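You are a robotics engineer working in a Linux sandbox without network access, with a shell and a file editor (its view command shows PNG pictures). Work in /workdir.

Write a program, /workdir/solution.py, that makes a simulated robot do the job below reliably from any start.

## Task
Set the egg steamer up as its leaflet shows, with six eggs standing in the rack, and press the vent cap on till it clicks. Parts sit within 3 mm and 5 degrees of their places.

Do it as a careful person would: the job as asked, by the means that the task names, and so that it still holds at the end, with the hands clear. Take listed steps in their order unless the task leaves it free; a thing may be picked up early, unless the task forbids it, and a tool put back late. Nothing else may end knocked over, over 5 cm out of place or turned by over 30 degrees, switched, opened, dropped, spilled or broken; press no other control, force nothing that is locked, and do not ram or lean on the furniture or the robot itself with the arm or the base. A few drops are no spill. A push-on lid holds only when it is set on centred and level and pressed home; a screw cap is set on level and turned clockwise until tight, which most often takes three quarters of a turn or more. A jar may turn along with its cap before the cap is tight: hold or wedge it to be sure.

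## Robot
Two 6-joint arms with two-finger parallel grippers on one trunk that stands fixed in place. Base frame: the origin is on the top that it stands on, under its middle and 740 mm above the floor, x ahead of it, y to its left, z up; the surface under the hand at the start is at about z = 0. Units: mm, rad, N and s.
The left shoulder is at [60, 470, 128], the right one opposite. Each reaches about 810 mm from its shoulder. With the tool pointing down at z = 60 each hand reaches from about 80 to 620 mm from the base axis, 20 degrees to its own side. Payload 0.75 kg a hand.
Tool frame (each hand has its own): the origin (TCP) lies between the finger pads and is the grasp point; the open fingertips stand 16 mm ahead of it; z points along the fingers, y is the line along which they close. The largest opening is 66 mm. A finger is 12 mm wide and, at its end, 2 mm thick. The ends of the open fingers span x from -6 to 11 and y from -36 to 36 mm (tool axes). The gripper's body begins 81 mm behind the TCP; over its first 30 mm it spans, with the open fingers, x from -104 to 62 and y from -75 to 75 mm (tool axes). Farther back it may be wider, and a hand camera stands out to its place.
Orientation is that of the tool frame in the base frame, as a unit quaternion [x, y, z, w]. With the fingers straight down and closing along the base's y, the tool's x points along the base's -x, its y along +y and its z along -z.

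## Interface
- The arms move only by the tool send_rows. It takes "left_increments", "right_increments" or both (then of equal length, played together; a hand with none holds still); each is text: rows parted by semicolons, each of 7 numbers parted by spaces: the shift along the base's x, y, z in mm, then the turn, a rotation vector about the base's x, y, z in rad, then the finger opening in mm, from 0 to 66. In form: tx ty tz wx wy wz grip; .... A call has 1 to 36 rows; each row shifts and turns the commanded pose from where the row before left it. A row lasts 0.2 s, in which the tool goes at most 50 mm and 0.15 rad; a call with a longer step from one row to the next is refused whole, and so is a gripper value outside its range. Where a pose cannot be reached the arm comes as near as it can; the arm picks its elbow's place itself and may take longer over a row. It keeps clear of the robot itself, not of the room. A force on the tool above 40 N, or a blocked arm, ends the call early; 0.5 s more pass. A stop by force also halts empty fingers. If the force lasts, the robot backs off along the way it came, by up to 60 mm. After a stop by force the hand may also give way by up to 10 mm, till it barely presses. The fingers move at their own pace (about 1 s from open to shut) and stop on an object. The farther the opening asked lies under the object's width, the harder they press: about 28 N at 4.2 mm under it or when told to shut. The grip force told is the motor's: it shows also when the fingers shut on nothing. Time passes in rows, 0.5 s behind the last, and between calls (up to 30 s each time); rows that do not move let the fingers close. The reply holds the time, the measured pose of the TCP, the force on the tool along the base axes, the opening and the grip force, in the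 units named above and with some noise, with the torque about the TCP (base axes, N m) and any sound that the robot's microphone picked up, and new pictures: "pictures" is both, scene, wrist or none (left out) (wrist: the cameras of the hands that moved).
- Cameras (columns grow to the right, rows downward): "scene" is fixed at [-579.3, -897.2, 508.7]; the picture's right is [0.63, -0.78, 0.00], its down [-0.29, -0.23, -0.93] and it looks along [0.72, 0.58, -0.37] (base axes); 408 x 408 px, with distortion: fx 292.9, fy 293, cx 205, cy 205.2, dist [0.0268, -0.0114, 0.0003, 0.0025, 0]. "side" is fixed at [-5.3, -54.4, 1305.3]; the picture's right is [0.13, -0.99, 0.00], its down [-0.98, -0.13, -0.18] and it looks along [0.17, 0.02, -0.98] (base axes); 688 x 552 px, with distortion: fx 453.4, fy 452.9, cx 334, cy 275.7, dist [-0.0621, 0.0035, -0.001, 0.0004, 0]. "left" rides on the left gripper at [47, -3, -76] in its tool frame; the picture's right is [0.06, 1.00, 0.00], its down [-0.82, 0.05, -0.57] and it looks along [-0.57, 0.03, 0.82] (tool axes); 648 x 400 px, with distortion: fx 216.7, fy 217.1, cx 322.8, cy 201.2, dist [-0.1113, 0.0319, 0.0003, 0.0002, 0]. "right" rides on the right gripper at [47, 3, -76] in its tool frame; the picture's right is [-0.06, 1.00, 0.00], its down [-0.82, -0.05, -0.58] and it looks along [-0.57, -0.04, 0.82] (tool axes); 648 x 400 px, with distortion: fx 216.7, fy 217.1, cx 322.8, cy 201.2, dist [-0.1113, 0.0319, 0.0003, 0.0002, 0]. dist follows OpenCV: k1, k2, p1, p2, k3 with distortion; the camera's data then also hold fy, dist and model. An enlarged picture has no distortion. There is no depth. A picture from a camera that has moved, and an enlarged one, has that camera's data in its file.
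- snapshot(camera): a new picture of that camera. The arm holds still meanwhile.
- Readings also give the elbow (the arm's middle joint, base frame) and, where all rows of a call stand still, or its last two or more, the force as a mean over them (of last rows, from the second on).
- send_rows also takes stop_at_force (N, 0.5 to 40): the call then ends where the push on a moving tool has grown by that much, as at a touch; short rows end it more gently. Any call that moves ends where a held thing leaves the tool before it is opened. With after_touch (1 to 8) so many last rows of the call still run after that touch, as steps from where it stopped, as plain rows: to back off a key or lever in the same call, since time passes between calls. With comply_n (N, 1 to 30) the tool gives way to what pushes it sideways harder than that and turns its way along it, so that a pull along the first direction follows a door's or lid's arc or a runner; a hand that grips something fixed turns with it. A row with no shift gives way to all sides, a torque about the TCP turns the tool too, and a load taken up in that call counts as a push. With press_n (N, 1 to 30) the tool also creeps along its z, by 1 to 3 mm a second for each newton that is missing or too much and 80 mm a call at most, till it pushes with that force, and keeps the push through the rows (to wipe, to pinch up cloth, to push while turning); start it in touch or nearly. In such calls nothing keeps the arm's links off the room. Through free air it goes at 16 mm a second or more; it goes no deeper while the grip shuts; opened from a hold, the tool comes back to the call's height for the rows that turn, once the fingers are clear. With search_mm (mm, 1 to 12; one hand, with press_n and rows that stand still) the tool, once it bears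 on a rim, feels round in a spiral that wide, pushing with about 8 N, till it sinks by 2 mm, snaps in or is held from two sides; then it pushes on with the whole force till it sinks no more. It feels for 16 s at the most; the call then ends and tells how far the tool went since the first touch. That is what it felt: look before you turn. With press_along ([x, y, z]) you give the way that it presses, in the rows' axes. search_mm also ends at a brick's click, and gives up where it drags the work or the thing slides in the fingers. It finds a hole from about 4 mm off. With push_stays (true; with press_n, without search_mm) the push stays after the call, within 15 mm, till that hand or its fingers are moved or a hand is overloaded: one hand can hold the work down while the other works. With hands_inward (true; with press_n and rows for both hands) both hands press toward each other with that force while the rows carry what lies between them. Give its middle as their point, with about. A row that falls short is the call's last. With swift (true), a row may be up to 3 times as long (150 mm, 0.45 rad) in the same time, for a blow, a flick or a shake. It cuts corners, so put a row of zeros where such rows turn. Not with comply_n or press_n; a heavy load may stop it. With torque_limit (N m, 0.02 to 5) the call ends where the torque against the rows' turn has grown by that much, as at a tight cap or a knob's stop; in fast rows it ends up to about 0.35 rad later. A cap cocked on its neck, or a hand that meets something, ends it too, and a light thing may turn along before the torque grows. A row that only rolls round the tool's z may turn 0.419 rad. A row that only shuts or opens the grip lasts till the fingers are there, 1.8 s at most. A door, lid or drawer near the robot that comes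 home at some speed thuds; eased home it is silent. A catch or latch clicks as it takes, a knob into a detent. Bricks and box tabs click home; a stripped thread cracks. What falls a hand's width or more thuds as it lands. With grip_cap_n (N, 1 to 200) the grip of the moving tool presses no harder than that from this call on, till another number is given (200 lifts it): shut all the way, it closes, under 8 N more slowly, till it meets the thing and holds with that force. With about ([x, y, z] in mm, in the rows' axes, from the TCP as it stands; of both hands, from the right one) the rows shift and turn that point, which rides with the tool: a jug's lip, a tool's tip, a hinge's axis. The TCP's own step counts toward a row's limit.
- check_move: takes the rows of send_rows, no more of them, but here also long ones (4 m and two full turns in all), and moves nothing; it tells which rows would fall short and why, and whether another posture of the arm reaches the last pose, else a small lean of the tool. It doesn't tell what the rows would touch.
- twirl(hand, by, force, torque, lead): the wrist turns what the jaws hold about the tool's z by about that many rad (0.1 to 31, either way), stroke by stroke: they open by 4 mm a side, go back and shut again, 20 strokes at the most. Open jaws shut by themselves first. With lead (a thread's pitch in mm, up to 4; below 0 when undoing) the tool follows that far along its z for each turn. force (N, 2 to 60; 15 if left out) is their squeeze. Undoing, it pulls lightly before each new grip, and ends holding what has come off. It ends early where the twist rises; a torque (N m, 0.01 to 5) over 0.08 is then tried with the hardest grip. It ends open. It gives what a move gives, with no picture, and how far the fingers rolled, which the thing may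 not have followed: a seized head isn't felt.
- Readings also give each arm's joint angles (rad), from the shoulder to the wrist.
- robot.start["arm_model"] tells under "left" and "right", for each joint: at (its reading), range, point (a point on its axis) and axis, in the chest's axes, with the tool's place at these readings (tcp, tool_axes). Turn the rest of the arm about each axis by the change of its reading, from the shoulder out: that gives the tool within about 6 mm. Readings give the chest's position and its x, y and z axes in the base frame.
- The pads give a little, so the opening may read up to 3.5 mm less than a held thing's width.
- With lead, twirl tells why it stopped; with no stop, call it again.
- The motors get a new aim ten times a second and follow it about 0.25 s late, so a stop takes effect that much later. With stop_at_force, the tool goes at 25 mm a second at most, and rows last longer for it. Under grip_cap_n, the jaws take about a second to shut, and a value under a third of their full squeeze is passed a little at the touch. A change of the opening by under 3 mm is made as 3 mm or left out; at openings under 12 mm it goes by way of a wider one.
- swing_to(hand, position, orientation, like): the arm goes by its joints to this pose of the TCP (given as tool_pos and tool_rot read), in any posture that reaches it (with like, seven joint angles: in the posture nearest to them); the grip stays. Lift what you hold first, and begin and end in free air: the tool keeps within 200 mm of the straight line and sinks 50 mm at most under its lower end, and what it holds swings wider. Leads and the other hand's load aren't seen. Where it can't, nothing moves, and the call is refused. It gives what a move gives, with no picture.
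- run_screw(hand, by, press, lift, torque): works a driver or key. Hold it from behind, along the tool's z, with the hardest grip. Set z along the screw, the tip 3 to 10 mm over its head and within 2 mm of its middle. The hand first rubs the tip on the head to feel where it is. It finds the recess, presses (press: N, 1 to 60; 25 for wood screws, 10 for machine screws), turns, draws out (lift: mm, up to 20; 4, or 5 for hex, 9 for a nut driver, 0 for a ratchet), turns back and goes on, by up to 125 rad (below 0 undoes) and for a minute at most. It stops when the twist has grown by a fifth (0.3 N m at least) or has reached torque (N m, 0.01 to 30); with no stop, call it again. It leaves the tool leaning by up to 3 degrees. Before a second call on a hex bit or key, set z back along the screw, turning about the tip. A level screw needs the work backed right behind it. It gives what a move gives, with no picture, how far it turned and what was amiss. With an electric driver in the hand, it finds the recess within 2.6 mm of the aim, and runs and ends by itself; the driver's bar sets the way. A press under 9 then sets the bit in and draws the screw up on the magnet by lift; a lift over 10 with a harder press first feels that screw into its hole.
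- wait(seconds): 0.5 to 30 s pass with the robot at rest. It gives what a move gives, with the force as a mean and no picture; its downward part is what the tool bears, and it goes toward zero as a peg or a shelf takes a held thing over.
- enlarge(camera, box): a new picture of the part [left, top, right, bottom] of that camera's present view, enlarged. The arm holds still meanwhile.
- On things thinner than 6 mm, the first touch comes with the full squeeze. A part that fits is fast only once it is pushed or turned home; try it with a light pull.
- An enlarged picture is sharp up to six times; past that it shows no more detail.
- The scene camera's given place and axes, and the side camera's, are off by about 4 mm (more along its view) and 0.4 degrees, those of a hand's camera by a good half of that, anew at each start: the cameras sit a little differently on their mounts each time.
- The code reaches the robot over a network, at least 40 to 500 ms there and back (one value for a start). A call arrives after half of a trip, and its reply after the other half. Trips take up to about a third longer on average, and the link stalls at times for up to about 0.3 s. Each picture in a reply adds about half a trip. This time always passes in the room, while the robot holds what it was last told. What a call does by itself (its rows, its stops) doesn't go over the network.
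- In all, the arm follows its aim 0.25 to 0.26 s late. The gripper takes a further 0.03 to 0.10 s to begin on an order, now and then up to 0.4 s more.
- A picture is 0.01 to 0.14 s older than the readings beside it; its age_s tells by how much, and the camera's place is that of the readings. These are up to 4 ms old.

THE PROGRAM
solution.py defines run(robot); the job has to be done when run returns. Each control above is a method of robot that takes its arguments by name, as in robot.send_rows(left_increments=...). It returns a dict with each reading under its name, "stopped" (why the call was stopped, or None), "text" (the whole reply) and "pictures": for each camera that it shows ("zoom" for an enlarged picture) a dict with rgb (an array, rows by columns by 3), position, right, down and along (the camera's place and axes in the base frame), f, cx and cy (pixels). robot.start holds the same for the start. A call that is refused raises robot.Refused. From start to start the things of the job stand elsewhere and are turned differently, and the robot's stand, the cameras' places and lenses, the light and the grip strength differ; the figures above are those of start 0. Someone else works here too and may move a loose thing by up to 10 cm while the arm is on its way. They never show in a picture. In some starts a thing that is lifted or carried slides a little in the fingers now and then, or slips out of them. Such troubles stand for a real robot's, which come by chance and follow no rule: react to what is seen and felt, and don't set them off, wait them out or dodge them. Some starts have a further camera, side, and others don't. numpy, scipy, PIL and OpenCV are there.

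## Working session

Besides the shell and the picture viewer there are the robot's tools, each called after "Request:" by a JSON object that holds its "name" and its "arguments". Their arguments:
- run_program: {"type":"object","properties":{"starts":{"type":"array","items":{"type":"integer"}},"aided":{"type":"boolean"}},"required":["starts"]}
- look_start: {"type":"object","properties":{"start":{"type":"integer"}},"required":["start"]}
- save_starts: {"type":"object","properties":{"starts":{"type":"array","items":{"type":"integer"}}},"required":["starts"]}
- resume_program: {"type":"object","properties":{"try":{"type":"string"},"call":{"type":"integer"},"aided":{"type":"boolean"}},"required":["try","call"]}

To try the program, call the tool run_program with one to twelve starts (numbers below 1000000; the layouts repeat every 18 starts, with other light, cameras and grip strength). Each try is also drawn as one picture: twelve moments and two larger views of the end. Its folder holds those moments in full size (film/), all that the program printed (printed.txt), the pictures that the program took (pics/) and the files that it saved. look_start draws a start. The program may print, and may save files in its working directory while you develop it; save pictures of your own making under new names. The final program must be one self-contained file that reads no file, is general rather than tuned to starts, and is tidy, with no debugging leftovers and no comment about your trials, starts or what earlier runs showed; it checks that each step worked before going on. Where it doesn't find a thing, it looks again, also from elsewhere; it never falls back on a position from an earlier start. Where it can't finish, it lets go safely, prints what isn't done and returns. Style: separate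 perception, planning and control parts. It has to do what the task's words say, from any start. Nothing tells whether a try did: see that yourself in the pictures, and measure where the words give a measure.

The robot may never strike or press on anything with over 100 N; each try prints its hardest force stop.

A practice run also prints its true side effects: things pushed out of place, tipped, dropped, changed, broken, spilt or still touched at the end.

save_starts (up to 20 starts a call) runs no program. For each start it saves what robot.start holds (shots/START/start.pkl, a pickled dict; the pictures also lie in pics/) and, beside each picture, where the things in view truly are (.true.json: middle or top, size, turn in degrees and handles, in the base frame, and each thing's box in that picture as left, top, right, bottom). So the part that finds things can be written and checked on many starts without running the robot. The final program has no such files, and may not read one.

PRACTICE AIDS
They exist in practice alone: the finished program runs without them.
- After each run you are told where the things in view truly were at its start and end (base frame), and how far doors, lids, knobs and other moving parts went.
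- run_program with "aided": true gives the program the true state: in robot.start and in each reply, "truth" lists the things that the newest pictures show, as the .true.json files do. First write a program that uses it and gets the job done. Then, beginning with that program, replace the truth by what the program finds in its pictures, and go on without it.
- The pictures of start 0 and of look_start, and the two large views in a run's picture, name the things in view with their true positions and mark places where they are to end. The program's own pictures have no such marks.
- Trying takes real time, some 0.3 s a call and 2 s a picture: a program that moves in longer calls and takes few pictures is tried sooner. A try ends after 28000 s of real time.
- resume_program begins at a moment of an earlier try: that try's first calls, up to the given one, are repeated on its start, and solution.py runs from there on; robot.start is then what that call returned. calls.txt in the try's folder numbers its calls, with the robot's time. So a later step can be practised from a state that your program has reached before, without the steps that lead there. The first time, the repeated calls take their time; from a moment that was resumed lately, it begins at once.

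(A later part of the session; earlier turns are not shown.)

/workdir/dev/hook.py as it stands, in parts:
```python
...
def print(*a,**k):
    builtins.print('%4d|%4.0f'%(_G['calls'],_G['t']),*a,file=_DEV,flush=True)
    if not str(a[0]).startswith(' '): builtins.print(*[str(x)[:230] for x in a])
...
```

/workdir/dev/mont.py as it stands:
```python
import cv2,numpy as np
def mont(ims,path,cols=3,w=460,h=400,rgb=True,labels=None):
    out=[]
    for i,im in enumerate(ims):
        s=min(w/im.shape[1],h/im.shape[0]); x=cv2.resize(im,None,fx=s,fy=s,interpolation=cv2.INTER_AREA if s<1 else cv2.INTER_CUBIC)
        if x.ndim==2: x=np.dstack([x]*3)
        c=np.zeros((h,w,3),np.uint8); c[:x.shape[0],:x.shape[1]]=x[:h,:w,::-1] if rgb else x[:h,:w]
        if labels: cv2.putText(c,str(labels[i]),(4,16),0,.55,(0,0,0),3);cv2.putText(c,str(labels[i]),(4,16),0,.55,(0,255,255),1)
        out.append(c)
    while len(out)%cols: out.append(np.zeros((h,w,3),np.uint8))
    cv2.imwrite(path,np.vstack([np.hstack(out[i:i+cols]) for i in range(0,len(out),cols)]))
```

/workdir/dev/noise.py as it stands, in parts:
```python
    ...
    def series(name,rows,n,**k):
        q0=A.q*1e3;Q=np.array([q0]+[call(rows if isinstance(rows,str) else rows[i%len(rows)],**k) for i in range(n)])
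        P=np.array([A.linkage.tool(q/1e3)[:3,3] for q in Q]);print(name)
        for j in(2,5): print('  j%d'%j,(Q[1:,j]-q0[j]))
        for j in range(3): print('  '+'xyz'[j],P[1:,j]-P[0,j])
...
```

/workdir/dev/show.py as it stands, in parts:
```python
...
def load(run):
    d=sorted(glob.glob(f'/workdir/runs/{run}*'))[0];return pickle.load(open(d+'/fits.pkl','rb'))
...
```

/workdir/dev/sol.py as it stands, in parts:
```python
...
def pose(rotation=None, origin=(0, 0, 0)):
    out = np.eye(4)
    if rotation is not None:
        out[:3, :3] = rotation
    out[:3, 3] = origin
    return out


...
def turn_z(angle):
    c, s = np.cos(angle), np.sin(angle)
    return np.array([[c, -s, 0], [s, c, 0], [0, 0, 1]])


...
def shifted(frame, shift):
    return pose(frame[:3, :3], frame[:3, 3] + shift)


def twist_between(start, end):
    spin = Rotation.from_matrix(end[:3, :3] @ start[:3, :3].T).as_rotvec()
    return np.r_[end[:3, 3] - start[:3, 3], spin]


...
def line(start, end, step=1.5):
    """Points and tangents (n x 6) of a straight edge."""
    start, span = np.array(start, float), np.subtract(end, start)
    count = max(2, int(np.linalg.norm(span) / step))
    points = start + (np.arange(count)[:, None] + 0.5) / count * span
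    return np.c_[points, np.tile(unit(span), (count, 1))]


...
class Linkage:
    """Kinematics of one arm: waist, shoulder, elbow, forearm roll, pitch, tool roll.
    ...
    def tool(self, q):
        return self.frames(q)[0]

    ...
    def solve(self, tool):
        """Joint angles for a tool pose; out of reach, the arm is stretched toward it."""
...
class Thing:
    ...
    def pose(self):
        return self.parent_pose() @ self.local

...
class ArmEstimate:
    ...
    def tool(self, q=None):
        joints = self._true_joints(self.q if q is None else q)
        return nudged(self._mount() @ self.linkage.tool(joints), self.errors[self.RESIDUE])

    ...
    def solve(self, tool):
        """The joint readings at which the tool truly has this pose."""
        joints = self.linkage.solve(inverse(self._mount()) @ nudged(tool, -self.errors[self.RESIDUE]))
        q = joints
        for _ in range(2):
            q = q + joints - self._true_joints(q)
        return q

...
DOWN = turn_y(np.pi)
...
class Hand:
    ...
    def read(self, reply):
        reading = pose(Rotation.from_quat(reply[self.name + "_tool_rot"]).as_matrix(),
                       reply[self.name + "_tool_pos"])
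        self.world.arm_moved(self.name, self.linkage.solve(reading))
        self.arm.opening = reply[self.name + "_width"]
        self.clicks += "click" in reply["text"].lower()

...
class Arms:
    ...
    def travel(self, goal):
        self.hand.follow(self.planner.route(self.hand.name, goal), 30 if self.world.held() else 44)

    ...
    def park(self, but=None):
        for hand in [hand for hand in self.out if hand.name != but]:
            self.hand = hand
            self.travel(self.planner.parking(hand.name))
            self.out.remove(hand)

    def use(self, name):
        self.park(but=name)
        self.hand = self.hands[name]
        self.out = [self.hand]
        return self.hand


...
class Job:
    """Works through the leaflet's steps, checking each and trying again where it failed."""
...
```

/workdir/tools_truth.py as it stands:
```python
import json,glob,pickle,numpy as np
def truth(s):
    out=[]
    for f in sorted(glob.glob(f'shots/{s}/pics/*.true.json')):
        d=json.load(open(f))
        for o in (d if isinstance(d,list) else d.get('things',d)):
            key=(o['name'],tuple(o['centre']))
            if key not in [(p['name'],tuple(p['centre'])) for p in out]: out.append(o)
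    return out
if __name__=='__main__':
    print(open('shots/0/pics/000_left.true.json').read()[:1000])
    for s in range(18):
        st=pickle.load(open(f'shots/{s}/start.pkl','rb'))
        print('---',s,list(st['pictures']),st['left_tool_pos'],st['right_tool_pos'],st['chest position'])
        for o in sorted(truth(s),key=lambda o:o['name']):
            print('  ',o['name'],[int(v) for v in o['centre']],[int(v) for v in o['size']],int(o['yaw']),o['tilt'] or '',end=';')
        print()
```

```bash
cd /workdir && cat src/40_planning.py dev/hook.py dev/lg build.sh
```

```text
# =============================================================================
# Planning
# =============================================================================

DOWN = turn_y(np.pi)
ALL_ROUND = tuple(np.arange(24) * np.pi / 12)
HALVES = (0.0, np.pi)
QUARTERS = (np.pi / 2, -np.pi / 2)


@dataclass
class Grip:
    """How one kind of part is held."""
    holds: list         # (frame between the pads, which close along its y; cost of that hold)
    depth: float        # how far the fingertips reach past that frame
    width: float        # the opening that is read while the part is held
    approach: float     # opening on the way down to the part
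    release: float      # opening when letting go
    force: float = 200
    pitches: tuple = (0, 0.15, 0.3, 0.45, 0.6)
    drop: float = 0.0   # a seat that has no room for the fingers is approached no closer
    play: float = 0.04  # by how much the part may turn as the fingers take it

    def fits(self, opening):
        return opening > 0.35 * self.width and abs(opening - self.width) < 3 + 0.08 * self.width

    def doubt(self, local, shift, spin):
        """Covariance of a held part's pose `local` if it may shift and turn between the pads."""
        pivot = lever(FINGERTIP - self.depth * UP, local[:3, 3])
        return pivot @ spread(shift, shift, spin, spin) @ pivot.T


def wall_holds(offset, z, slant):
    """Holds on the walls, best in the middle of a long one."""
    holds = []
    for quarter, (along, cost) in itertools.product(range(4), ((0, 0), (-12, 6), (12, 6))):
        short = quarter % 2
        wall_frame = pose(turn_z(quarter * np.pi / 2)) @ pose(
            turn((-slant, 0, 0)), (along, STACK_CORE[1 - short] + offset, z))
        holds += [(wall_frame @ pose(turn_z(yaw)), cost + 8 * short) for yaw in HALVES]
    return holds


def centre_holds(z, yaws):
    return [(pose(turn_z(yaw), z * UP), 0) for yaw in yaws]


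GRIPS = {
    DISH: Grip(wall_holds(18.5, 15, 0.24), 4, 1.6, 14, 13, drop=15.5),
    RACK: Grip(centre_holds(22, HALVES), 8, 5, 36, 24),
    EGG: Grip(centre_holds(0, ALL_ROUND), 8, 41.5, 60, 51, 12, (0, 0.2, 0.4, 0.6, 0.8), play=0.01),
    COLLAR: Grip(wall_holds(31.5, 45, 0.0), 8, 2.7, 28, 16),
    TIER: Grip(centre_holds(24, QUARTERS), 8, 5, 36, 24),
    CUP: Grip(centre_holds(20, ALL_ROUND), 6, 55, 66, 64, 3),
    LID: Grip(centre_holds(46, ALL_ROUND), 5, 32.4, 54, 48),
    CAP: Grip(centre_holds(9, ALL_ROUND), 5, 29, 52, 44, drop=5.0),
}


def grasps(kind):
    """Every tool pose, in the part's frame, from which the part can be held, with its cost."""
    grip = GRIPS[kind]
    tool = pose(origin=grip.depth * UP - FINGERTIP)
    pitches = sorted({sign * pitch for pitch in grip.pitches for sign in (-1, 1)})
    for (hold, cost), pitch in itertools.product(grip.holds, pitches):
        yield hold @ pose(turn_y(pitch) @ DOWN) @ tool, cost


@dataclass
class Seat:
    """A place for a part: `local` on the thing `support`, or on the table without one."""
    support: Thing
    local: np.ndarray

    def turned(self, yaw):
        return Seat(self.support, self.local @ pose(turn_z(yaw)))

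    def pose(self):
        return self.support.pose() @ self.local if self.support else self.local

    def drop(self, kind):
        return GRIPS[kind].drop if self.support else 0.0


@dataclass
class Plan:
    hand: str
    grasp: np.ndarray       # the tool's pose in the part's frame
    seat: Seat
    cost: float


class Planner:
    """Chooses grasps and paths from the present estimate of the world."""

    CRUISE = 110.0          # loose things on the table are lower than this
    PICK_RISE, PLACE_RISE = 40.0, 70.0      # straight way needed above a grasp and a seat
    RELAY_COST = 16.0       # of putting a part down for the other hand to take
    MAST = Kind("mast", [Solid([(-9, 0), (52, 0), (52, 45), (32, 60), (32, 400), (-9, 400)])])
    ARM_FOOT = Kind("arm foot", [Solid([(-9, 0), (112, 0), (112, 14), (72, 14), (72, 170),
                                        (-9, 170)])])
    LEAFLET_FOOT, LEAFLET_SLOPE = 535.0, 0.6    # leaflets lean at the back of the table

    def __init__(self, world, clutter):
        self.world, self.clutter = world, clutter
        self.fixtures = [(self.MAST, pose())] + [
            (self.ARM_FOOT, pose(origin=arm.linkage.shoulder * (1, 1, 0)))
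            for arm in world.arms.values()]
        self.bad_grasps = []    # tool poses at which picking has failed

    # ---- costs

    def bodies(self, but=None):
        return self.fixtures + [(thing.kind, thing.pose()) for thing in self.world.things
                                if thing is not but and not thing.holder]

    @staticmethod
    def clearance(points, bodies):
        """Least distance of points from the bodies, up to 20 mm."""
        least = 20.0
        for kind, frame in bodies:
            local = apply(inverse(frame), points)
            near = ((np.hypot(local[:, 0], local[:, 1]) < kind.radius + least)
                    & (local[:, 2] < kind.top + least))
            if near.any():
                least = min(least, kind.clearance(local[near]).min())
        return least

    def posture_cost(self, hand, tool, rise):
        """Cost of working at a tool pose; infinite if it or the way above is out of reach."""
        arm = self.world.arms[hand]
        tilt = np.pi - lean(tool)
        if tilt > 0.9:
            return np.inf
        q = arm.solve(tool)
        if arm.linkage.margin(q) < 0.06:
            return np.inf
        if arm.linkage.margin(arm.solve(shifted(tool, rise * UP))) < 0.03:
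            return np.inf
        return (8 * tilt + 10 * tilt ** 2 + 0.05 * q[5] ** 2 + 0.5 * q[3] ** 2
                + 6 * max(0, 0.6 - arm.linkage.margin(q)) ** 2)

    def crowding_cost(self, tool, opening, bodies):
        """Cost of what lies round the hand at a pose; infinite if it would touch."""
        points = apply(tool, hand_skin(opening))
        gap = self.clearance(np.vstack([points, points + 12 * UP, points + 30 * UP]), bodies)
        if gap < 0.5 or points[:, 2].min() < 1:
            return np.inf
        leaflet = (points[:, 0] - self.LEAFLET_FOOT - self.LEAFLET_SLOPE * points[:, 2]).max()
        clutter = self.clutter.around(points) * np.clip((self.CRUISE - points[:, 2]) / 50, 0, 1)
        return (20 / (gap + 2) + 0.05 * max(0, leaflet + 15)
                + 2 * clutter.max() + 8 * clutter.mean())

    def repeat_cost(self, tool):
        return sum(6 * (np.abs(twist_between(tool, bad) / np.repeat([25, 0.5], 3)).max() < 1)
                   for bad in self.bad_grasps)

    # ---- grasps and seats

    def next_move(self, things, seat, working):
        """(thing, plan) for the part that is easiest to bring to a seat, or toward it."""
        moves = []
        for thing in sorted(things, key=lambda thing: distance(thing.pose(), seat.pose()))[:3]:
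            plan = self.transfer(thing, [seat], {hand: 3 * (hand != working)
                                                 for hand in self.world.arms})
            if not plan or plan.cost > self.RELAY_COST + 6:
                plan = min(filter(None, (plan, self.relay(thing, seat))), default=None,
                           key=lambda plan: plan.cost)
            if plan:
                moves.append((thing, plan))
            if plan and plan.cost < 8:
                break
        return min(moves, default=(None, None), key=lambda move: move[1].cost)

    def relay(self, thing, seat):
        """A plan to put a thing down where the hand that is nearest to its seat can take it."""
        arms = self.world.arms
        taker, giver = sorted(arms, key=lambda hand: np.linalg.norm(
            arms[hand].linkage.shoulder - seat.pose()[:3, 3]))
        if self.reach_cost(taker, thing.pose()[:3, 3]) < 3:
            giver = taker
        spots = self.free_spots(thing, {giver, taker})
        return self.transfer(thing, spots, {giver: self.RELAY_COST})

    def reach_cost(self, hand, point):
        """Cost of taking something at a point, with the fingers leaning as far as is needed."""
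        x, y = point[:2] - self.world.arms[hand].linkage.shoulder[:2]
        outward = turn_z(np.arctan2(y, x))
        return min(self.posture_cost(hand, pose(outward @ turn_y(-tilt) @ DOWN, point), self.PLACE_RISE)
                   for tilt in (0, 0.3, 0.6))

    def free_spots(self, thing, hands):
        """The best few seats on the bare table that all the given hands can reach."""
        kind, bodies, spots = thing.kind, self.bodies(thing), []
        for x, y in itertools.product(np.arange(100, 480, 25), np.arange(-700, 701, 25)):
            cost = sum(self.reach_cost(hand, np.array([x, y, 35.0])) for hand in hands)
            for yaw in (0.0, np.pi / 2)[:2 - kind.round] if np.isfinite(cost) else ():
                frame = pose(turn_z(yaw), (x, y, -kind.bottom))
                area = apply(frame, np.vstack([kind.skin * (share, share, 1) for share in (0.5, 1)]))
                rim_points = area + 22 * unit((area - frame[:3, 3]) * (1, 1, 0))
                if self.clearance(area, bodies) > 12:
                    spots.append((cost + 30 * self.clutter.around(np.vstack([area, rim_points])).max()
                                  - 0.2 * self.clearance(rim_points, bodies)
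                                  + 0.005 * distance(frame, thing.pose()), frame))
        return [Seat(None, frame) for _, frame in sorted(spots, key=lambda spot: spot[0])[:3]]

    def transfer(self, thing, seats, hands):
        """The cheapest way to put a thing on one of the seats; `hands` gives each hand's cost."""
        kind, frame, bodies = thing.kind, thing.pose(), self.bodies(thing)
        picks = []
        for hand, (grasp, cost) in itertools.product(hands, grasps(kind)):
            tool = frame @ grasp
            if abs(tool[2, 1]) < 0.3:
                cost += hands[hand] + self.posture_cost(hand, tool, self.PICK_RISE)
                picks.append((cost + self.repeat_cost(tool) + 20 * tool[2, 1] ** 2, hand, grasp))
        best, known = None, {}
        for cost, hand, grasp in sorted(picks, key=lambda pick: pick[0]):
            if not cost < (best.cost if best else np.inf):
                break
            cost += self.crowding_cost(frame @ grasp, GRIPS[kind].approach, bodies)
            plan = np.isfinite(cost) and self.placing(kind, hand, grasp, seats, bodies, known)
            if plan and (best is None or cost + plan.cost < best.cost):
                best = Plan(hand, grasp, plan.seat, cost + plan.cost)
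        return best

    def placing(self, kind, hand, grasp, seats, bodies, known, extra=0.0):
        """The cheapest seat for a part held with this grasp; `known` keeps costs found before."""
        best = None
        for seat, yaw in itertools.product(seats, ALL_ROUND if kind.round else HALVES):
            seat = seat.turned(yaw)
            tool = shifted(seat.pose() @ grasp, (seat.drop(kind) + 1 + extra) * UP)
            key = (hand, *np.round(tool[:3].ravel(), 2))
            if key not in known:
                known[key] = self.posture_cost(hand, tool, self.PLACE_RISE)
                if np.isfinite(known[key]):
                    known[key] += self.crowding_cost(tool, GRIPS[kind].release, bodies)
            if known[key] < (best.cost if best else np.inf):
                best = Plan(hand, grasp, seat, known[key])
        return best

    def setting_down(self, hand, thing, seats):
        """(seat, height above it at which to let go) for a thing as it is now held, or None."""
        for extra in (0.0, 2.0, 4.0):
            plan = self.placing(thing.kind, hand, inverse(thing.local), seats, self.bodies(), {}, extra)
            if plan:
                return plan.seat, plan.seat.drop(thing.kind) + 1 + extra
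        return None

    # ---- paths

    def raised(self, hand, tool, rise):
        """The pose above a tool pose, drawn in toward the shoulder if it is out of reach."""
        arm = self.world.arms[hand]
        inward = unit((arm.linkage.shoulder - tool[:3, 3]) * (1, 1, 0))
        for drawn in range(0, 250, 5):
            above = shifted(tool, rise * UP + drawn * inward)
            if arm.solve(above)[2] > 0.22:
                break
        return above

    def kept_out(self, hand, tool, radius):
        """The pose pushed out to at least `radius` from the arm's own foot."""
        outward = (tool[:3, 3] - self.world.arms[hand].linkage.shoulder) * (1, 1, 0)
        return shifted(tool, unit(outward) * max(0, radius - np.linalg.norm(outward)))

    def route(self, hand, goal):
        """Tool poses that lead to a goal over everything in the way."""
        arm, held = self.world.arms[hand], self.world.held()
        skin = hand_skin(66)
        if held and held.holder is arm:
            skin = np.vstack([skin, apply(held.local, held.kind.skin)])
        start, bodies = arm.tool(), self.bodies()
        lows = [apply(end, skin)[:, 2].min() for end in (start, goal)]
        way = twist_between(start, goal)
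        short = np.hypot(*way[:2]) + 120 * np.linalg.norm(way[3:]) < 45
        lowest = min(lows) if short else np.clip(0 if held else max(lows), self.CRUISE, 190)
        best = None
        for height, radius in itertools.product(np.arange(lowest, max(lowest + 1, 260), 15), (0, 320)):
            ends = [self.raised(hand, end, height - low) if height > low + 1 else end
                    for end, low in zip((start, goal), lows)]
            turns = [self.kept_out(hand, end, radius) for end in ends]
            between = np.linspace(arm.solve(turns[0]), arm.solve(turns[1]), 3 if short else 20)
            gap = self.clearance(np.vstack([apply(arm.tool(q), skin) for q in between]), bodies)
            if best is None or gap > best[0] + 2:
                best = gap, [ends[0], *turns, ends[1]]
            if gap > (4 if short else 17):
                break
        over = best[1]
        rise, sink = (min(above[2, 3] - end[2, 3], self.PICK_RISE)
                      for above, end in ((over[0], start), (over[-1], goal)))
        return [self.raised(hand, start, rise), *over, self.raised(hand, goal, sink), goal]

    def viewpoint(self, hand, point, height, yaw=0.0, tilt=0.0):
        """A tool pose from which the hand's camera has a point in clear view."""
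        shoulder = self.world.arms[hand].linkage.shoulder
        x, y = point[:2] - shoulder[:2]
        rotation = turn_z(np.arctan2(y, x) + yaw) @ turn_y(-tilt) @ DOWN
        sight = rotation @ (-0.22, 0, 1)
        eye = point - sight * (height - point[2]) / -sight[2]
        tool = pose(rotation, eye - rotation @ self.world.arms[hand].camera_seat[:3, 3])
        return self.raised(hand, self.kept_out(hand, tool, 190), 0)

    def scan_points(self, near):
        """(hand, point) pairs from which the hands' cameras cover the table, nearest first."""
        shoulders = {hand: arm.linkage.shoulder for hand, arm in self.world.arms.items()}
        rings = ((420, (-1.15, -0.45, 0.3)), (200, (-1.2, 0.0, 1.2)), (590, (-0.75, 0.05)))
        points = []
        for hand in sorted(shoulders, key=lambda hand: np.linalg.norm(shoulders[hand] - near)):
            side = np.sign(shoulders[hand][1])
            own = [shoulders[hand] * (1, 1, 0) + turn_z(side * angle) @ (radius, 0, 0)
                   for radius, angles in rings for angle in angles]
            points += [(hand, point) for point in sorted(own, key=lambda p: np.linalg.norm(p - near))]
        return points

    def parking(self, hand):
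        """A pose out to the side, from which the arm hides little of the table."""
        shoulder = self.world.arms[hand].linkage.shoulder
        out = turn_z(np.sign(shoulder[1]) * 1.6)
        return pose(out @ DOWN, shoulder * (1, 1, 0) + out @ (320, 0, 230))




# ---------------- DEV HOOK (not part of the final program) ----------------
import pickle, time, sys, traceback, builtins
np.set_printoptions(suppress=True, linewidth=200, precision=1)
_KIND={'steamer base':BASE,'water dish':DISH,'egg rack':RACK,'clear collar':COLLAR,'upper tier':TIER,'steamer lid':LID,'white egg':EGG,'omelette cup':CUP,'vent cap':CAP}
_DEV=open('dev.txt','w')
_G=dict(t=0,calls=0,pic=0,truth=[],job=None)
_OPT=globals().get('_OPT',{})
def print(*a,**k):
    builtins.print('%4d|%4.0f'%(_G['calls'],_G['t']),*a,file=_DEV,flush=True)
    if not str(a[0]).startswith(' '): builtins.print(*[str(x)[:230] for x in a])
_LOG=[];_MOV=[];_PICS={};_TRUTH=[]
class _Robot:
    def __init__(s,r):
        s.r=r;s.Refused=r.Refused;s.start=dict(r.start)
        if _OPT.get('noside'): s.start['pictures']={k:v for k,v in r.start['pictures'].items() if k!='side'}
    def __getattr__(s,n):
        def f(**k):
            r=getattr(s.r,n)(**k);_G['calls']+=1;_G['t']=r.get('t',_G['t']);_G['reply']=r
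            if r.get('pictures'):
                _G['truth']=r.get('truth',[]);_TRUTH.append((_G['calls'],_G['t'],_G['truth']))
                for d in r['pictures'].values(): d['call']=_G['calls'];d['truth']=_G['truth']
            extra=[x for x in r if x not in('stopped','text','t','pictures','truth') and not x.startswith(('left','right','chest'))]
            if n=='send_rows' and (r.get('stopped') or extra or 'press_n' in k): print('   REPLY',extra,r['text'][:900].replace('\n',' / '))
            return r
        return f
_pinit=Picture.__init__
def _pi(p,c,d):
    _pinit(p,c,d);p.n=d.get('call',0);p.truth=d.get('truth',[]);p.data={k:v for k,v in d.items() if k not in('rgb','truth')}
Picture.__init__=_pi
def _true(p,kind,T):
    c=[o for o in p.truth if _KIND.get(o['name']) is kind]
    if not c: return ''
    o=min(c,key=lambda o:np.hypot(*(np.array(o['centre'][:2])-T[:2,3])))
    mid=apply(T,(0,-2*(kind is BASE),(kind.top+kind.bottom)/2))
    return ' | err %s lean %.0f true tilt %s yawerr %.1f'%(mid-o['centre'],np.degrees(lean(T)),o.get('tilt'),0 if kind.round else np.degrees(wrapped(heading(T)-np.radians(o['yaw']),np.pi)))
_try=World.try_out
def _tryout(W,p,kind,frame,doubt,thing=None):
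    sl=W._slopes(p,frame[:3,3],thing);S=sl@W.covariance@sl.T+doubt;f=_try(W,p,kind,frame,doubt,thing)
    if p.n not in _PICS: _PICS[p.n]=dict(p.data,rgb=cv2.imencode('.jpg',p.rgb,[1,97])[1],truth=p.truth)
    a=W.arms.get(p.camera)
    _LOG.append(dict(n=p.n,cam=p.camera,camT=W.camera_pose(p),tool=a and a.tool(),q=a and a.q,opening=a and a.opening,kind=kind.name,T0=frame,S=S,held=bool(thing and thing.holder),known=bool(thing),
        T=nudged(frame,f.twist) if f else None,score=f and f.score,weakest=f and f.weakest,seen=f and f.seen,bodies=[(k.name,T) for k,T in W.bodies_near(frame,kind.radius+70,thing)]))
    if thing: print('      #%d %s %s%s%s'%(p.n,p.camera,kind.name,' held' if thing.holder else '',' wide' if np.any(doubt) else ''),'none' if f is None else 'sc %.2f wk %.2f seen %.2f %s %s'%(f.score,f.weakest,f.seen,f.twist[:3],np.degrees(f.twist[3:])))
    return f
World.try_out=_tryout
_acc=World.accept
def _accept(W,p,t,f):
    _acc(W,p,t,f);s=_true(p,t.kind,t.pose())
    if s: print('         ->',t.kind.name,s)
World.accept=_accept
_sg=Eyes.sightings
def _sightings(E,ps,kind,*a):
    r=_sg(E,ps,kind,*a)
    for sc,p,T,_ in r:
        if sc>.3: print('    sighting #%d %s %.2f %s lean %.0f%s'%(p.n,kind.name,sc,T[:3,3].round(),np.degrees(lean(T)),_true(p,kind,T)))
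    return r
Eyes.sightings=_sightings
_drive=Hand._drive
def _drv(h,path,pace):
    q0,c0=h.arm.q.copy(),h.command.copy();_drive(h,path,pace)
    _MOV.append(dict(h=h.name,q0=q0,c0=c0,goal=path[-1],q=h.arm.q.copy(),c=h.command.copy(),err=twist_between(h.arm.tool(path[-1]),h.arm.tool()),way=twist_between(h.arm.tool(q0),h.arm.tool(path[-1])),F=_G['reply'][h.name+'_contact_force'],t=_G['t'],call=_G['calls']))
Hand._drive=_drv
_settle=Hand.settle
def _set(h,goal,across,up,tries,pace=15.,point=(0,0,0),radius=30.):
    c=_G['calls'];r=_settle(h,goal,across,up,tries,pace,point,radius);e=twist_between(goal,h.arm.tool())
    print('      settle %.1f/%.1f calls %d left %.1f'%(across,up,_G['calls']-c,r),apply(h.arm.tool(),point)-apply(goal,point),np.degrees(e[3:]),'F',_G['reply'].get(h.name+'_contact_force'))
    return r
Hand.settle=_set
_sf=Hand.set_fingers
def _setf(h,*a,**k):
    _sf(h,*a,**k);print('      fingers',a,h.arm.opening,_G['reply'][h.name+'_grasp_force'])
Hand.set_fingers=_setf
_nm=Planner.next_move
def _next(P,things,seat,w):
    t,p=_nm(P,things,seat,w)
    if p: print(' PLAN',t.kind.name,t.pose()[:3,3].round(),p.hand,'cost %.1f tilt %.2f'%(p.cost,np.pi-lean(t.pose()@p.grasp)),'' if p.seat.support else 'RELAY %s'%p.seat.local[:3,3])
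    return t,p
Planner.next_move=_next
_ins=Job.inspect
def _inspect(J,step):
    try: _ins(J,step)
    finally:
        S=J.seat_of(step).pose()
        for t in J.world.all_of(step.kind):
            L=inverse(S)@t.pose()
            if distance(L,pose())<25: print(' SEATED' if t.support else ' OFF',t.kind.name,L[:3,3],'lean %.1f yaw %.1f'%(np.degrees(lean(L)),0 if t.kind.round else np.degrees(wrapped(heading(L),np.pi))))
Job.inspect=_inspect
_run=run
def run(robot):
    t0=time.process_time()
    try: _run(_Robot(robot))
    except Exception: builtins.print(traceback.format_exc()[-900:]);print('  '+traceback.format_exc())
    pickle.dump((_LOG,_PICS,_TRUTH),open('fits.pkl','wb'));pickle.dump(_MOV,open('moves.pkl','wb'));print('cpu %.0f t %.0f calls %d'%(time.process_time()-t0,_G['t'],_G['calls']))
#!/bin/bash
# lg run from to [regex]: compact log between call numbers
f=$(ls -d /workdir/runs/$1 | head -1)/dev.txt
awk -F'|' -v a=$2 -v b=$3 '$1>=a && $1<=b' $f | grep -v "REPLY \['\(taken\|[0-9.]* times\)" | grep -E "${4:-.}" | sed -E 's/ +/ /g; s/\[ /[/g; s/ \]/]/g; s/true tilt/tt/; s/yawerr/ye/; s/omelette //; s/steamer //; s/water //; s/clear //; s/upper //; s/egg rack/rack/; s/\| *[0-9]+ / /; s/-0\.( |\])/0\1/g; s/\.( |\])/\1/g' | cut -c1-${W:-170}
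#!/bin/bash
# build.sh [extra files]: concatenates src parts (and dev extras) into solution.py / dev/sol.py
cd /workdir
cat src/[0-9]*.py > dev/sol.py
cat src/[0-9]*.py "$@" > solution.py
```

```bash
cd /workdir && cat dev/exp_ik.py; ls runs | tail -12; cat runs/017*/printed.txt | head -60 | cut -c1-150
```

```text
def run(robot):
    np.set_printoptions(suppress=True,precision=1,linewidth=200)
    J=Job(robot);J.arms.park();h=J.arms.use('right');l=h.linkage;out=open('dev.txt','w')
    f=lambda v:' '.join('%5.0f'%x for x in v)
    for P in((400,-100,200),):
        J.arms.travel(pose(turn_z(.8)@DOWN,P))
        last=[None]
        def go(dc,rows,tail):
            c0=h.command.copy();c1=c0+np.array(dc)*1e-3;cs=list(np.linspace(c0,c1,rows+1)[1:])+[c1]*tail
            ps=[l.tool(q) for q in [c0]+cs];txt=';'.join(' '.join('%.5f'%v for v in(*twist_between(a,b),66)) for a,b in zip(ps,ps[1:]))
            r=robot.send_rows(right_increments=txt);h.command=c1;ja=np.array(r['right_joint angles'])[[0,1,3,4,5,6]];q0=h.arm.q.copy();h.read(r)
            if last[0] is not None: print('rows %d+%d dc'%(rows,tail),f(dc),'| dja',f((ja-last[0])*1e3),'| dq',f((h.arm.q-q0)*1e3),'|',r['text'][:0],file=out)
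            last[0]=ja
        Z=[0]*6;go(Z,1,0)
        for rows,tail in((1,0),(3,0),(1,4),(8,0)):
            for dc in([0,35,0,0,0,0],Z,[0,-35,0,0,0,0],Z): go(dc,rows,tail)
        for j in(4,2,0,3):
            for a in(4,4,4,4,4,-4,-4,-4,-4,-4): go(np.eye(6)[j]*a,1,0)
    print(robot.send_rows(right_increments='0 0 0 0 0 0 66')['text'],file=out)
013_start7
013_start8
013_start9
014_start3
015_start3
016_start0
016_start1
016_start10
016_start13
016_start3
016_start7
017_start1
```

```bash
cd /workdir && cat > dev/exp_ik2.py <<'EOF'

import pickle
def run(robot):
    J=Job(robot);J.arms.park();h=J.arms.use('right');l=h.linkage;D=[]
    def rec(tag,r):
        h.read(r);D.append(dict(tag=tag,c=h.command.copy(),q=h.arm.q.copy(),ja=np.array(r['right_joint angles'])[[0,1,3,4,5,6]],t=r['t'],F=r['right_contact_force'],M=r['right_torque']))
    def rows(tag,cs):
        ps=[l.tool(q) for q in [h.command]+list(cs)];txt=';'.join(' '.join('%.6f'%v for v in(*twist_between(a,b),66)) for a,b in zip(ps,ps[1:]))
        r=robot.send_rows(right_increments=txt);h.command=np.array(cs[-1]);rec(tag,r)
    def go(tag,dc,tail=4): rows(tag,[h.command+np.array(dc)*1e-3]*(1+tail))
    for P in((300,-100,130),):
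        J.arms.travel(pose(turn_z(.8)@DOWN,P+np.array([0,0,60])))
        go('start',[0]*6)
        for s in(1,2,4,8,16,30): rec('creep',robot.wait(seconds=s))
        for j in range(6):
            for a in[2]*10+[-2]*14+[2]*4: go('ramp%d'%j,np.eye(6)[j]*a)
        for j in range(3):
            for a in[.5]*12+[-.5]*18+[.5]*6:
                c=l.solve(shifted(l.tool(h.command),np.eye(3)[j]*a));rows('cart%d'%j,[c]*5)
        for d in([0,30,30,0,0,0],[0,-30,-30,0,0,0],[0,30,-30,0,0,0],[0,-30,30,0,0,0]):
            go('big',d)
            for s in(1,2,4,8,16,30): rec('creep',robot.wait(seconds=s))
    pickle.dump(D,open('exp.pkl','wb'))
EOF
./build.sh dev/exp_ik2.py
```

```text
(no output)
```

Request:
{"name": "run_program", "arguments": {"starts": [1]}}

```text
start 1: the program ran to its end; ended at 838 s after 314 calls; force stops 0; side effects: none; picture: runs/018_start1/film.png
truly, at the start (base frame, mm): steamer base middle [237.0, 14.0, 26.0], turned -92.0 degrees; water dish middle [286.0, 246.0, 10.0], turned -92.0 degrees; egg rack middle [425.0, 235.0, 17.0], turned -92.0 degrees; clear collar middle [223.0, -231.0, 30.0], turned -88.0 degrees; upper tier middle [406.0, -229.0, 18.0], turned -78.0 degrees; omelette cup middle [181.0, -395.0, 13.0], turned -82.0 degrees; omelette cup middle [466.0, -451.0, 13.0], turned 142.0 degrees; steamer lid middle [438.0, 12.0, 32.0], turned -78.0 degrees; white egg middle [284.0, 448.0, 36.0], turned 4.0 degrees; white egg middle [38.0, 164.0, 28.0], turned 124.0 degrees; white egg middle [553.0, 410.0, 28.0], turned 1.0 degrees; white egg middle [116.0, 298.0, 28.0], turned -125.0 degrees; white egg middle [348.0, 394.0, 36.0], turned 4.0 degrees; white egg middle [407.0, 399.0, 36.0], turned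 4.0 degrees; vent cap middle [360.0, -440.0, 8.0], turned -170.0 degrees; steamer leaflet middle [637.0, 4.0, 133.0], turned -90.0 degrees
truly, at the end (base frame, mm): steamer base middle [237.0, 14.0, 26.0], turned -92.0 degrees; water dish middle [286.0, 246.0, 10.0], turned -92.0 degrees; egg rack middle [425.0, 235.0, 17.0], turned -92.0 degrees; clear collar middle [223.0, -231.0, 30.0], turned -88.0 degrees; upper tier middle [406.0, -229.0, 18.0], turned -78.0 degrees; omelette cup middle [181.0, -395.0, 13.0], turned -82.0 degrees; omelette cup middle [466.0, -451.0, 13.0], turned 142.0 degrees; steamer lid middle [438.0, 12.0, 32.0], turned -78.0 degrees; white egg middle [284.0, 448.0, 36.0], turned 4.0 degrees; white egg middle [38.0, 164.0, 28.0], turned 124.0 degrees; white egg middle [553.0, 410.0, 28.0], turned 1.0 degrees; white egg middle [116.0, 298.0, 28.0], turned -125.0 degrees; white egg middle [348.0, 394.0, 36.0], turned 4.0 degrees; white egg middle [407.0, 399.0, 36.0], turned 4.0 degrees; vent cap middle [360.0, -440.0, 8.0], turned -170.0 degrees; whipper bowl middle [280.0, 695.0, 38.0], turned -90.0 degrees
```

```bash
cd /workdir && cat > tmp/e1.py <<'EOF'
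import pickle,numpy as np,sys
sys.path.insert(0,'dev')
D=pickle.load(open('runs/018_start1/exp.pkl','rb'))
np.set_printoptions(suppress=True,precision=1,linewidth=220)
S=np.array([-1,1,1,-1,1,1])
f=lambda v:' '.join('%4.0f'%x for x in v)
from itertools import groupby
for tag,g in groupby(D,key=lambda d:d['tag']):
    g=list(g)
    if tag in('creep','start','big'):
        for d in g: print(tag,'%.1f'%d['t'],(d['q']-d['c'])*1e3)
    elif tag.startswith('ramp'):
        j=int(tag[4]);c0=g[0]['c']-np.eye(6)[j]*.002
        print(tag);print(' c ',f([(d['c']-c0)[j]*1e3 for d in g]))
        for k in range(6):
            v=np.array([(d['q']-c0)[k]*1e3 for d in g])
            if k==j or np.ptp(v)>3.5: print(' q%d'%k,f(v))
EOF
python tmp/e1.py
```

```text
start 18.9 [-3.9 -9.7  2.3 10.9  5.2 -1.6]
creep 20.6 [-4.  -9.9  3.9 10.9  3.8 -1.7]
creep 23.4 [ -4.  -10.3   6.8  10.9   1.3  -2.5]
creep 28.2 [ -4.4 -10.5   9.6  10.9  -1.2  -2.9]
creep 36.9 [-3.8 -6.5  7.4  9.9  2.6 -2.2]
creep 53.6 [-3.8 -5.8 10.   9.9 -0.8 -2.3]
creep 84.4 [-3.2 -5.2 11.   8.2 -1.3 -1.6]
ramp0
 c     2    4    6    8   10   12   14   16   18   20   18   16   14   12   10    8    6    4    2    0   -2   -4   -6   -8   -6   -4   -2    0
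 q0   -3   -4   -4   -0    0    2    7   10   12   14   14   14   13   10    9    2    3   -0   -2   -2   -3   -5   -9  -10  -10  -10   -9   -7
 q1   -5   -4   -3   -4   -4   -3   -4   -3   -4   -3   -3   -3   -2   -2   -2   -2   -1   -1    0    0    0   -1   -1   -1   -1   -1   -1   -2
 q2   10    7    6    9    8    6    7    6    7    5    5    5    4    4    4    4    3    1   -0   -0    0    3    3    3    3    3    3    5
 q3    8   13   13   12   12   12   11   11   11   11   11   11   11   11   11   14   14   14   12   12   12   12   12   12   12   12   12   12
 q4   -1    5    5    3    3    4    2    2    2    3    3    3    3    3    3    4    4    5    7    7    6    5    4    4    4    4    4    4
 q5   -1   -9   -9   -7   -7   -5   -6   -4   -4   -2   -2   -2   -2   -5   -6   -7   -7   -7   -2   -2   -3   -4   -8   -9   -9   -9   -8   -6
ramp1
 c     2    4    6    8   10   12   14   16   18   20   18   16   14   12   10    8    6    4    2    0   -2   -4   -6   -8   -6   -4   -2    0
 q1   -3   -1    0    0    2    2    8    8    9   13   12   11   13   13   12   12   12   12   12   11   11    8    7    7    7    7    5    5
 q2    6    5    4    4    4    4    4    4    4    2    4    5    4    4    4    4    3    3    2    3    3    5    5    4    3    1    4    4
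 q3   11   11   12   12   12   12   12   12   15   14   14   13   13   13   11   11   11   11   11   12   12   12   12   12   12   12   13   13
 q4    2   -2    2    2    1    0    1    1    1    3    1   -1    2    2    3    3    4    4    5    3    3    0    1    3    4    5   -1   -0
ramp2
 c     2    4    6    8   10   12   14   16   18   20   18   16   14   12   10    8    6    4    2    0   -2   -4   -6   -8   -6   -4   -2    0
 q1    4    4    5    5    5    4    2    2    2    3    3    3    2    3    1    0    2    3   -0    1    1    1   -0    0   -0   -0   -1   -1
 q2    5    8    5    6   16   20   21   21   21   20   20   21   21   20   22   21   13   12   13   10    9    8    3    2    2    1    3    4
 q3   13   13    9    9   11    9    9    9   10   11   11   12   12   12   12   12   11   11   12   13   13   12   13   13   12   11   13   13
 q4   -1   -3    3    3   -1   -3   -0    0    2    4    3    1    1    1   -1   -0    4    5    4    0    1    1    1    2    1    1   -1   -2
ramp3
 c     2    4    6    8   10   12   14   16   18   20   18   16   14   12   10    8    6    4    2    0   -2   -4   -6   -8   -6   -4   -2    0
 q2    5    5    6    4    4    4    1    4    3    2    2    2    2    1    0    0    0    2    2    2    2    3    3    3    4    4    5    6
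 q3   13   14   14   15   20   20   19   23   27   27   27   27   27   25   25   25   25   15   15   15   15   14    4    4    4    4    8    8
 q4   -2   -1   -1    1    1    2    5    1    4    4    4    5    5    6    7    7    6    5    5    5    5    3    3    2    2    2    1   -0
ramp4
 c     2    4    6    8   10   12   14   16   18   20   18   16   14   12   10    8    6    4    2    0   -2   -4   -6   -8   -6   -4   -2    0
 q2    6    5    6    6    9    9    7    7    8    7    8    6    7    8    7    6    3    5    4    4    5    4    4    4    3    3    4    5
 q3   13   12   12   12   15   15   13   13   13   11    8    9   10   10   10   10    9    8    8   13   12   13   13   13   14   14   14   14
 q4   -1    2    2    2    8    8   10   10   10   17   16   19   13   13   13   14   11    9    9    5    4    1    1    1    1    0   -0   -1
ramp5
 c     2    4    6    8   10   12   14   16   18   20   18   16   14   12   10    8    6    4    2    0   -2   -4   -6   -8   -6   -4   -2    0
 q2    6    6    7    8    7    8    9   10    8    8    7    4    4    2    1    1    0    5    5    4    3    2    1    1    1    1    1    2
 q3   14   14   14   12   13   13   13   10   16   15   15   15   15   13   13   13   13   11   11   11   11   11    9   12   12   12   12   11
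 q4   -2   -2   -2   -3   -2   -2   -2   -3    3    2    3    5    5    7    7    7    8    3    2    3    4    4    6    6    6    6    6    4
 q5   -4   -4   -4    2    1    1    1    3    4    5    7    8    8    7    7    7    7    1    1    1    1    1   -2   -9   -9   -9   -9   -3
big 570.8 [ -4.7 -11.1  -0.6  11.    2.8  -3.4]
creep 572.5 [ -4.7 -11.7   1.9  10.9   0.9  -3.4]
creep 575.2 [ -5.2 -10.1   2.7  11.5   2.9  -4. ]
creep 580.0 [-5.2 -7.8  2.8 12.6  2.2 -4. ]
creep 588.7 [-5.2 -5.4  1.9 12.2  3.5 -2.1]
creep 605.4 [-6.6 -4.1  3.4 13.2  2.3 -3.7]
creep 636.2 [-6.  -2.9  5.1 12.7  2.2 -3.1]
big 638.0 [-5.4 15.3 10.9 12.4  2.2 -1.5]
creep 639.7 [-6.8 13.8 11.3 15.6  0.9 -3. ]
creep 642.4 [-6.  13.   9.8 14.5  1.6 -2.2]
creep 647.2 [-7.  12.3  6.8 15.   2.5 -3.1]
creep 655.9 [-6.4  8.8  6.3 14.4  2.1 -2.5]
creep 672.6 [-7.5  4.6  6.  15.5  1.  -3.7]
creep 703.4 [-7.7  1.7  4.  16.   3.2 -3.8]
big 705.1 [ -7.7 -10.7  15.7  16.5   1.1  -3.9]
creep 706.9 [-7.7 -9.4 13.1 16.5  2.4 -3.9]
creep 709.6 [-7.9 -8.4 11.6 16.5  2.9 -4. ]
creep 714.4 [-7.1 -7.7 10.2 15.4  2.  -3.2]
creep 723.1 [-7.  -6.   8.3 15.4  2.2 -3.1]
creep 739.8 [-6.8 -4.   6.7 15.4  1.8 -2.9]
creep 770.6 [-6.5 -2.2  5.9 16.5  2.4 -2.7]
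big 772.3 [-6.2 17.2 -1.9 16.1  0.8 -2.4]
creep 774.0 [-6.2 16.4 -1.  16.1  0.8 -2.5]
creep 776.8 [-6.2 15.   0.  16.1  1.1 -2.5]
creep 781.5 [-6.5 13.5  0.6 16.1  2.  -2.7]
creep 790.2 [-6.6  8.9  3.4 16.6  1.  -2.9]
creep 807.0 [-6.5  5.2  5.1 15.5  1.3 -2.6]
creep 837.7 [-6.3  0.7  6.5 16.   1.7 -2.4]
```

```bash
cd /workdir && cat dev/plot.py | head -40; cat dev/replay.py | head -30
```

```text
import cv2,numpy as np
def scatter(series,lim,title='',n=300,step=10):
    im=np.full((n,n,3),255,np.uint8);f=lambda x,y:(int(n/2+x/lim*n/2),int(n/2-y/lim*n/2))
    for g in np.arange(-(lim//step)*step,lim+1,step):
        c=(120,)*3 if g==0 else (225,)*3;cv2.line(im,f(g,-lim),f(g,lim),c);cv2.line(im,f(-lim,g),f(lim,g),c)
    cv2.line(im,f(-lim,-lim),f(lim,lim),(200,200,200))
    for (X,Y),c in zip(series,[(0,0,255),(255,0,0),(0,160,0)]):
        for x,y in zip(X,Y): cv2.circle(im,f(x,y),2,c,-1)
    cv2.putText(im,title,(4,14),0,.45,(0,0,0));return im
import sys;sys.path.insert(0,'/workdir/dev');sys.path.insert(0,'/workdir')
import sol,pickle,glob,time,json
from sol import *
from mont import mont
from tools_truth import truth
np.set_printoptions(suppress=True,linewidth=200,precision=2)
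KIND={'steamer base':BASE,'water dish':DISH,'egg rack':RACK,'clear collar':COLLAR,'upper tier':TIER,'steamer lid':LID,'white egg':EGG,'omelette cup':CUP,'vent cap':CAP}
def T_of(o):
    k=KIND[o['name']];T=pose(turn_z(np.radians(o['yaw'])),[*o['centre'][:2],o['foot_top_z'][0]-k.bottom])
    if k is BASE: T=T@pose(origin=(0,2,0))
    return T
```

```bash
cd /workdir && cat >> dev/plot.py <<'EOF'
def lines(rows,w=1400,h=130,marks=()):
    """rows: list of (title,[series...],lo,hi,step)"""
    out=[]
    for title,ser,lo,hi,step in rows:
        im=np.full((h,w,3),255,np.uint8);n=len(ser[0]);f=lambda i,y:(int(30+i/(n-1)*(w-32)),int(h-1-(y-lo)/(hi-lo)*(h-2)))
        for g in np.arange(np.ceil(lo/step)*step,hi,step):
            cv2.line(im,f(0,g),f(n-1,g),(120,)*3 if abs(g)<1e-9 else (228,)*3);cv2.putText(im,'%g'%g,(0,f(0,g)[1]+3),0,.3,(0,0,0))
        for i,t in marks: cv2.line(im,f(i,lo),f(i,hi),(200,200,160));cv2.putText(im,t,(f(i,lo)[0]+2,h-4),0,.33,(90,90,0))
        for s,c in zip(ser,[(0,0,255),(255,0,0),(0,160,0),(0,0,0)]): cv2.polylines(im,[np.int32([f(i,y) for i,y in enumerate(s)])],False,c,1,cv2.LINE_AA)
        cv2.putText(im,title,(34,12),0,.45,(0,0,0));im[-1]=0;out.append(im)
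    return np.vstack(out)
EOF
cat > tmp/e2.py <<'EOF'
import sys;sys.path.insert(0,'dev')
from replay import *
from plot import lines
D=pickle.load(open('runs/018_start1/exp.pkl','rb'))
st=pickle.load(open('shots/1/start.pkl','rb'));l=Linkage(st,'right')
E=np.array([twist_between(l.tool(D[0]['c']),l.tool(d['q'])) for d in D])*[1,1,1,1e3,1e3,1e3]
C=np.array([twist_between(l.tool(D[0]['c']),l.tool(d['c'])) for d in D])*[1,1,1,1e3,1e3,1e3]
marks=[(i,d['tag']) for i,d in enumerate(D) if i==0 or d['tag']!=D[i-1]['tag']]
rows=[(n,[(E-C)[:,k],C[:,k]],*((-8,8,2) if k<3 else (-25,25,5))) for k,n in enumerate('x y z rx ry rz'.split())]
cv2.imwrite('tmp/a.png',lines(rows,marks=marks,h=150))
print(D[0]['c'])
EOF
python tmp/e2.py
```

```text
[ 1.    0.49  1.13 -0.    1.53  0.2 ]
```

View /workdir/tmp/a.png

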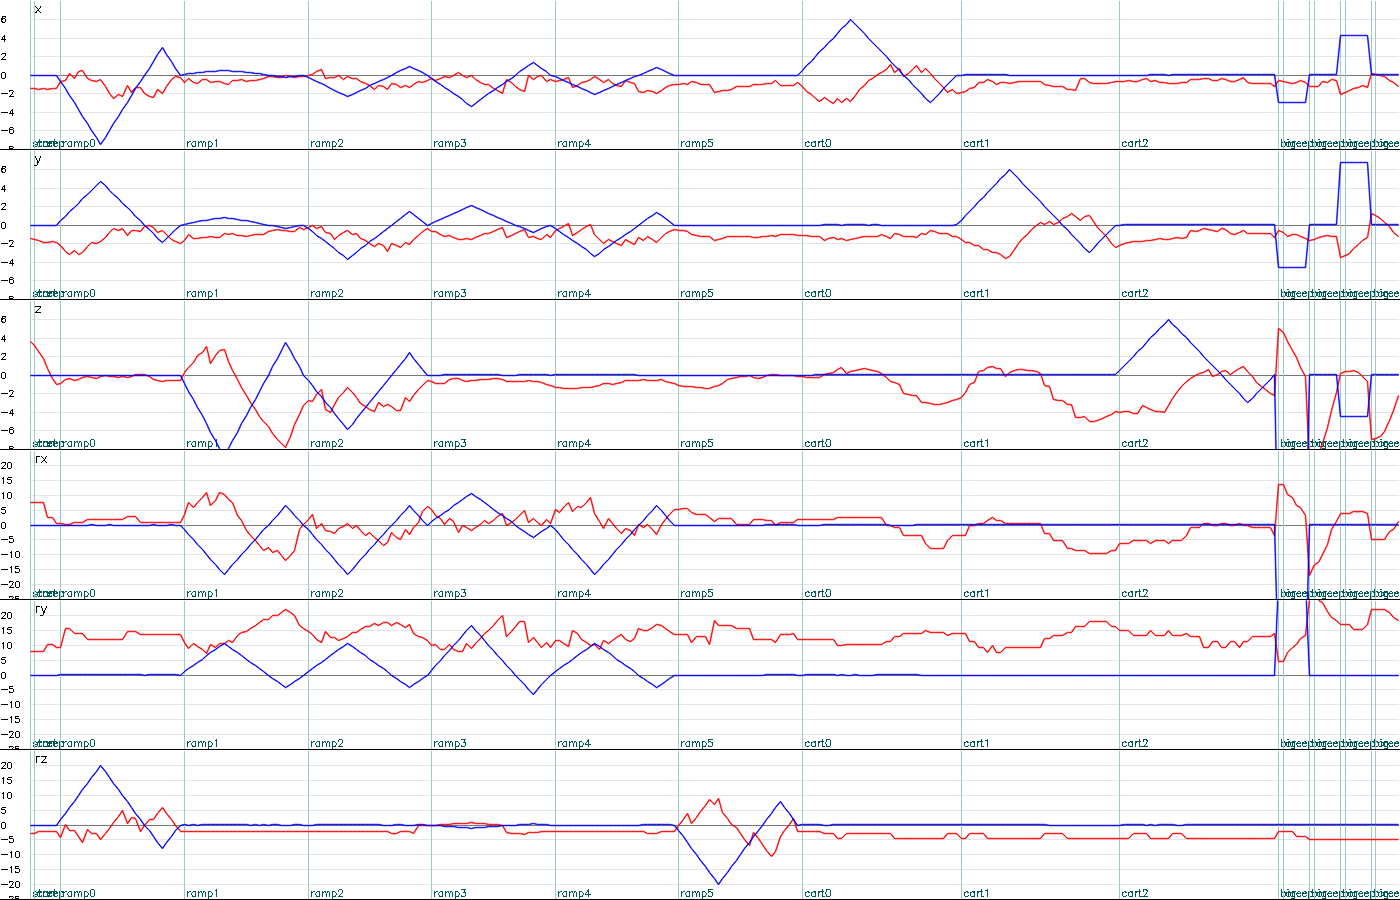

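```bash
cd /workdir && cat > dev/exp_ik2.py <<'EOF'

import pickle
def run(robot):
    J=Job(robot);J.arms.park();h=J.arms.use('right');l=h.linkage;D=[]
    def rec(tag,r):
        h.read(r);D.append(dict(tag=tag,c=h.command.copy(),q=h.arm.q.copy(),ja=np.array(r['right_joint angles'])[[0,1,3,4,5,6]],t=r['t'],F=r['right_contact_force'],M=r['right_torque']))
    def rows(tag,cs):
        ps=[l.tool(q) for q in [h.command]+list(cs)];txt=';'.join(' '.join('%.6f'%v for v in(*twist_between(a,b),66)) for a,b in zip(ps,ps[1:]))
        r=robot.send_rows(right_increments=txt);h.command=np.array(cs[-1]);rec(tag,r)
    for P in((300,-100,130),):
        J.arms.travel(pose(turn_z(.8)@DOWN,P+np.array([0,0,60])))
        rows('start',[h.command]*3)
        for name,wig in(('roll',np.array([0,0,0,0,0,.03])),('sh',np.array([0,-.008,0,0,0,0]))):
          for j in range(5):
            for a in[1.5]*10+[-1.5]*16+[1.5]*6:
                c=h.command+np.eye(6)[j]*a*1e-3*(2 if j==1 else 1);w=wig*(np.sign(a) if j==1 else 1)
                rows(name+'%d'%j,[c+w,c,c,c])
    pickle.dump(D,open('exp.pkl','wb'))
EOF
./build.sh dev/exp_ik2.py
```

```text
(no output)
```

Request:
{"name": "run_program", "arguments": {"starts": [1]}}

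```text
start 1: the program ran to its end; ended at 517 s after 324 calls; force stops 0; side effects: none; picture: runs/019_start1/film.png
truly, at the start (base frame, mm): steamer base middle [237.0, 14.0, 26.0], turned -92.0 degrees; water dish middle [286.0, 246.0, 10.0], turned -92.0 degrees; egg rack middle [425.0, 235.0, 17.0], turned -92.0 degrees; clear collar middle [223.0, -231.0, 30.0], turned -88.0 degrees; upper tier middle [406.0, -229.0, 18.0], turned -78.0 degrees; omelette cup middle [181.0, -395.0, 13.0], turned -82.0 degrees; omelette cup middle [466.0, -451.0, 13.0], turned 142.0 degrees; steamer lid middle [438.0, 12.0, 32.0], turned -78.0 degrees; white egg middle [284.0, 448.0, 36.0], turned 4.0 degrees; white egg middle [38.0, 164.0, 28.0], turned 124.0 degrees; white egg middle [553.0, 410.0, 28.0], turned 1.0 degrees; white egg middle [116.0, 298.0, 28.0], turned -125.0 degrees; white egg middle [348.0, 394.0, 36.0], turned 4.0 degrees; white egg middle [407.0, 399.0, 36.0], turned 4.0 degrees; vent cap middle [360.0, -440.0, 8.0], turned -170.0 degrees; steamer leaflet middle [637.0, 4.0, 133.0], turned -90.0 degrees
truly, at the end (base frame, mm): steamer base middle [237.0, 14.0, 26.0], turned -92.0 degrees; water dish middle [286.0, 246.0, 10.0], turned -92.0 degrees; egg rack middle [425.0, 235.0, 17.0], turned -92.0 degrees; clear collar middle [223.0, -231.0, 30.0], turned -88.0 degrees; upper tier middle [406.0, -229.0, 18.0], turned -78.0 degrees; omelette cup middle [181.0, -395.0, 13.0], turned -82.0 degrees; omelette cup middle [466.0, -451.0, 13.0], turned 142.0 degrees; steamer lid middle [438.0, 12.0, 32.0], turned -78.0 degrees; white egg middle [284.0, 448.0, 36.0], turned 4.0 degrees; white egg middle [38.0, 164.0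, 28.0], turned 124.0 degrees; white egg middle [553.0, 410.0, 28.0], turned 1.0 degrees; white egg middle [116.0, 298.0, 28.0], turned -125.0 degrees; white egg middle [348.0, 394.0, 36.0], turned 4.0 degrees; white egg middle [407.0, 399.0, 36.0], turned 4.0 degrees; vent cap middle [360.0, -440.0, 8.0], turned -170.0 degrees; whipper bowl middle [280.0, 695.0, 38.0], turned -90.0 degrees
```

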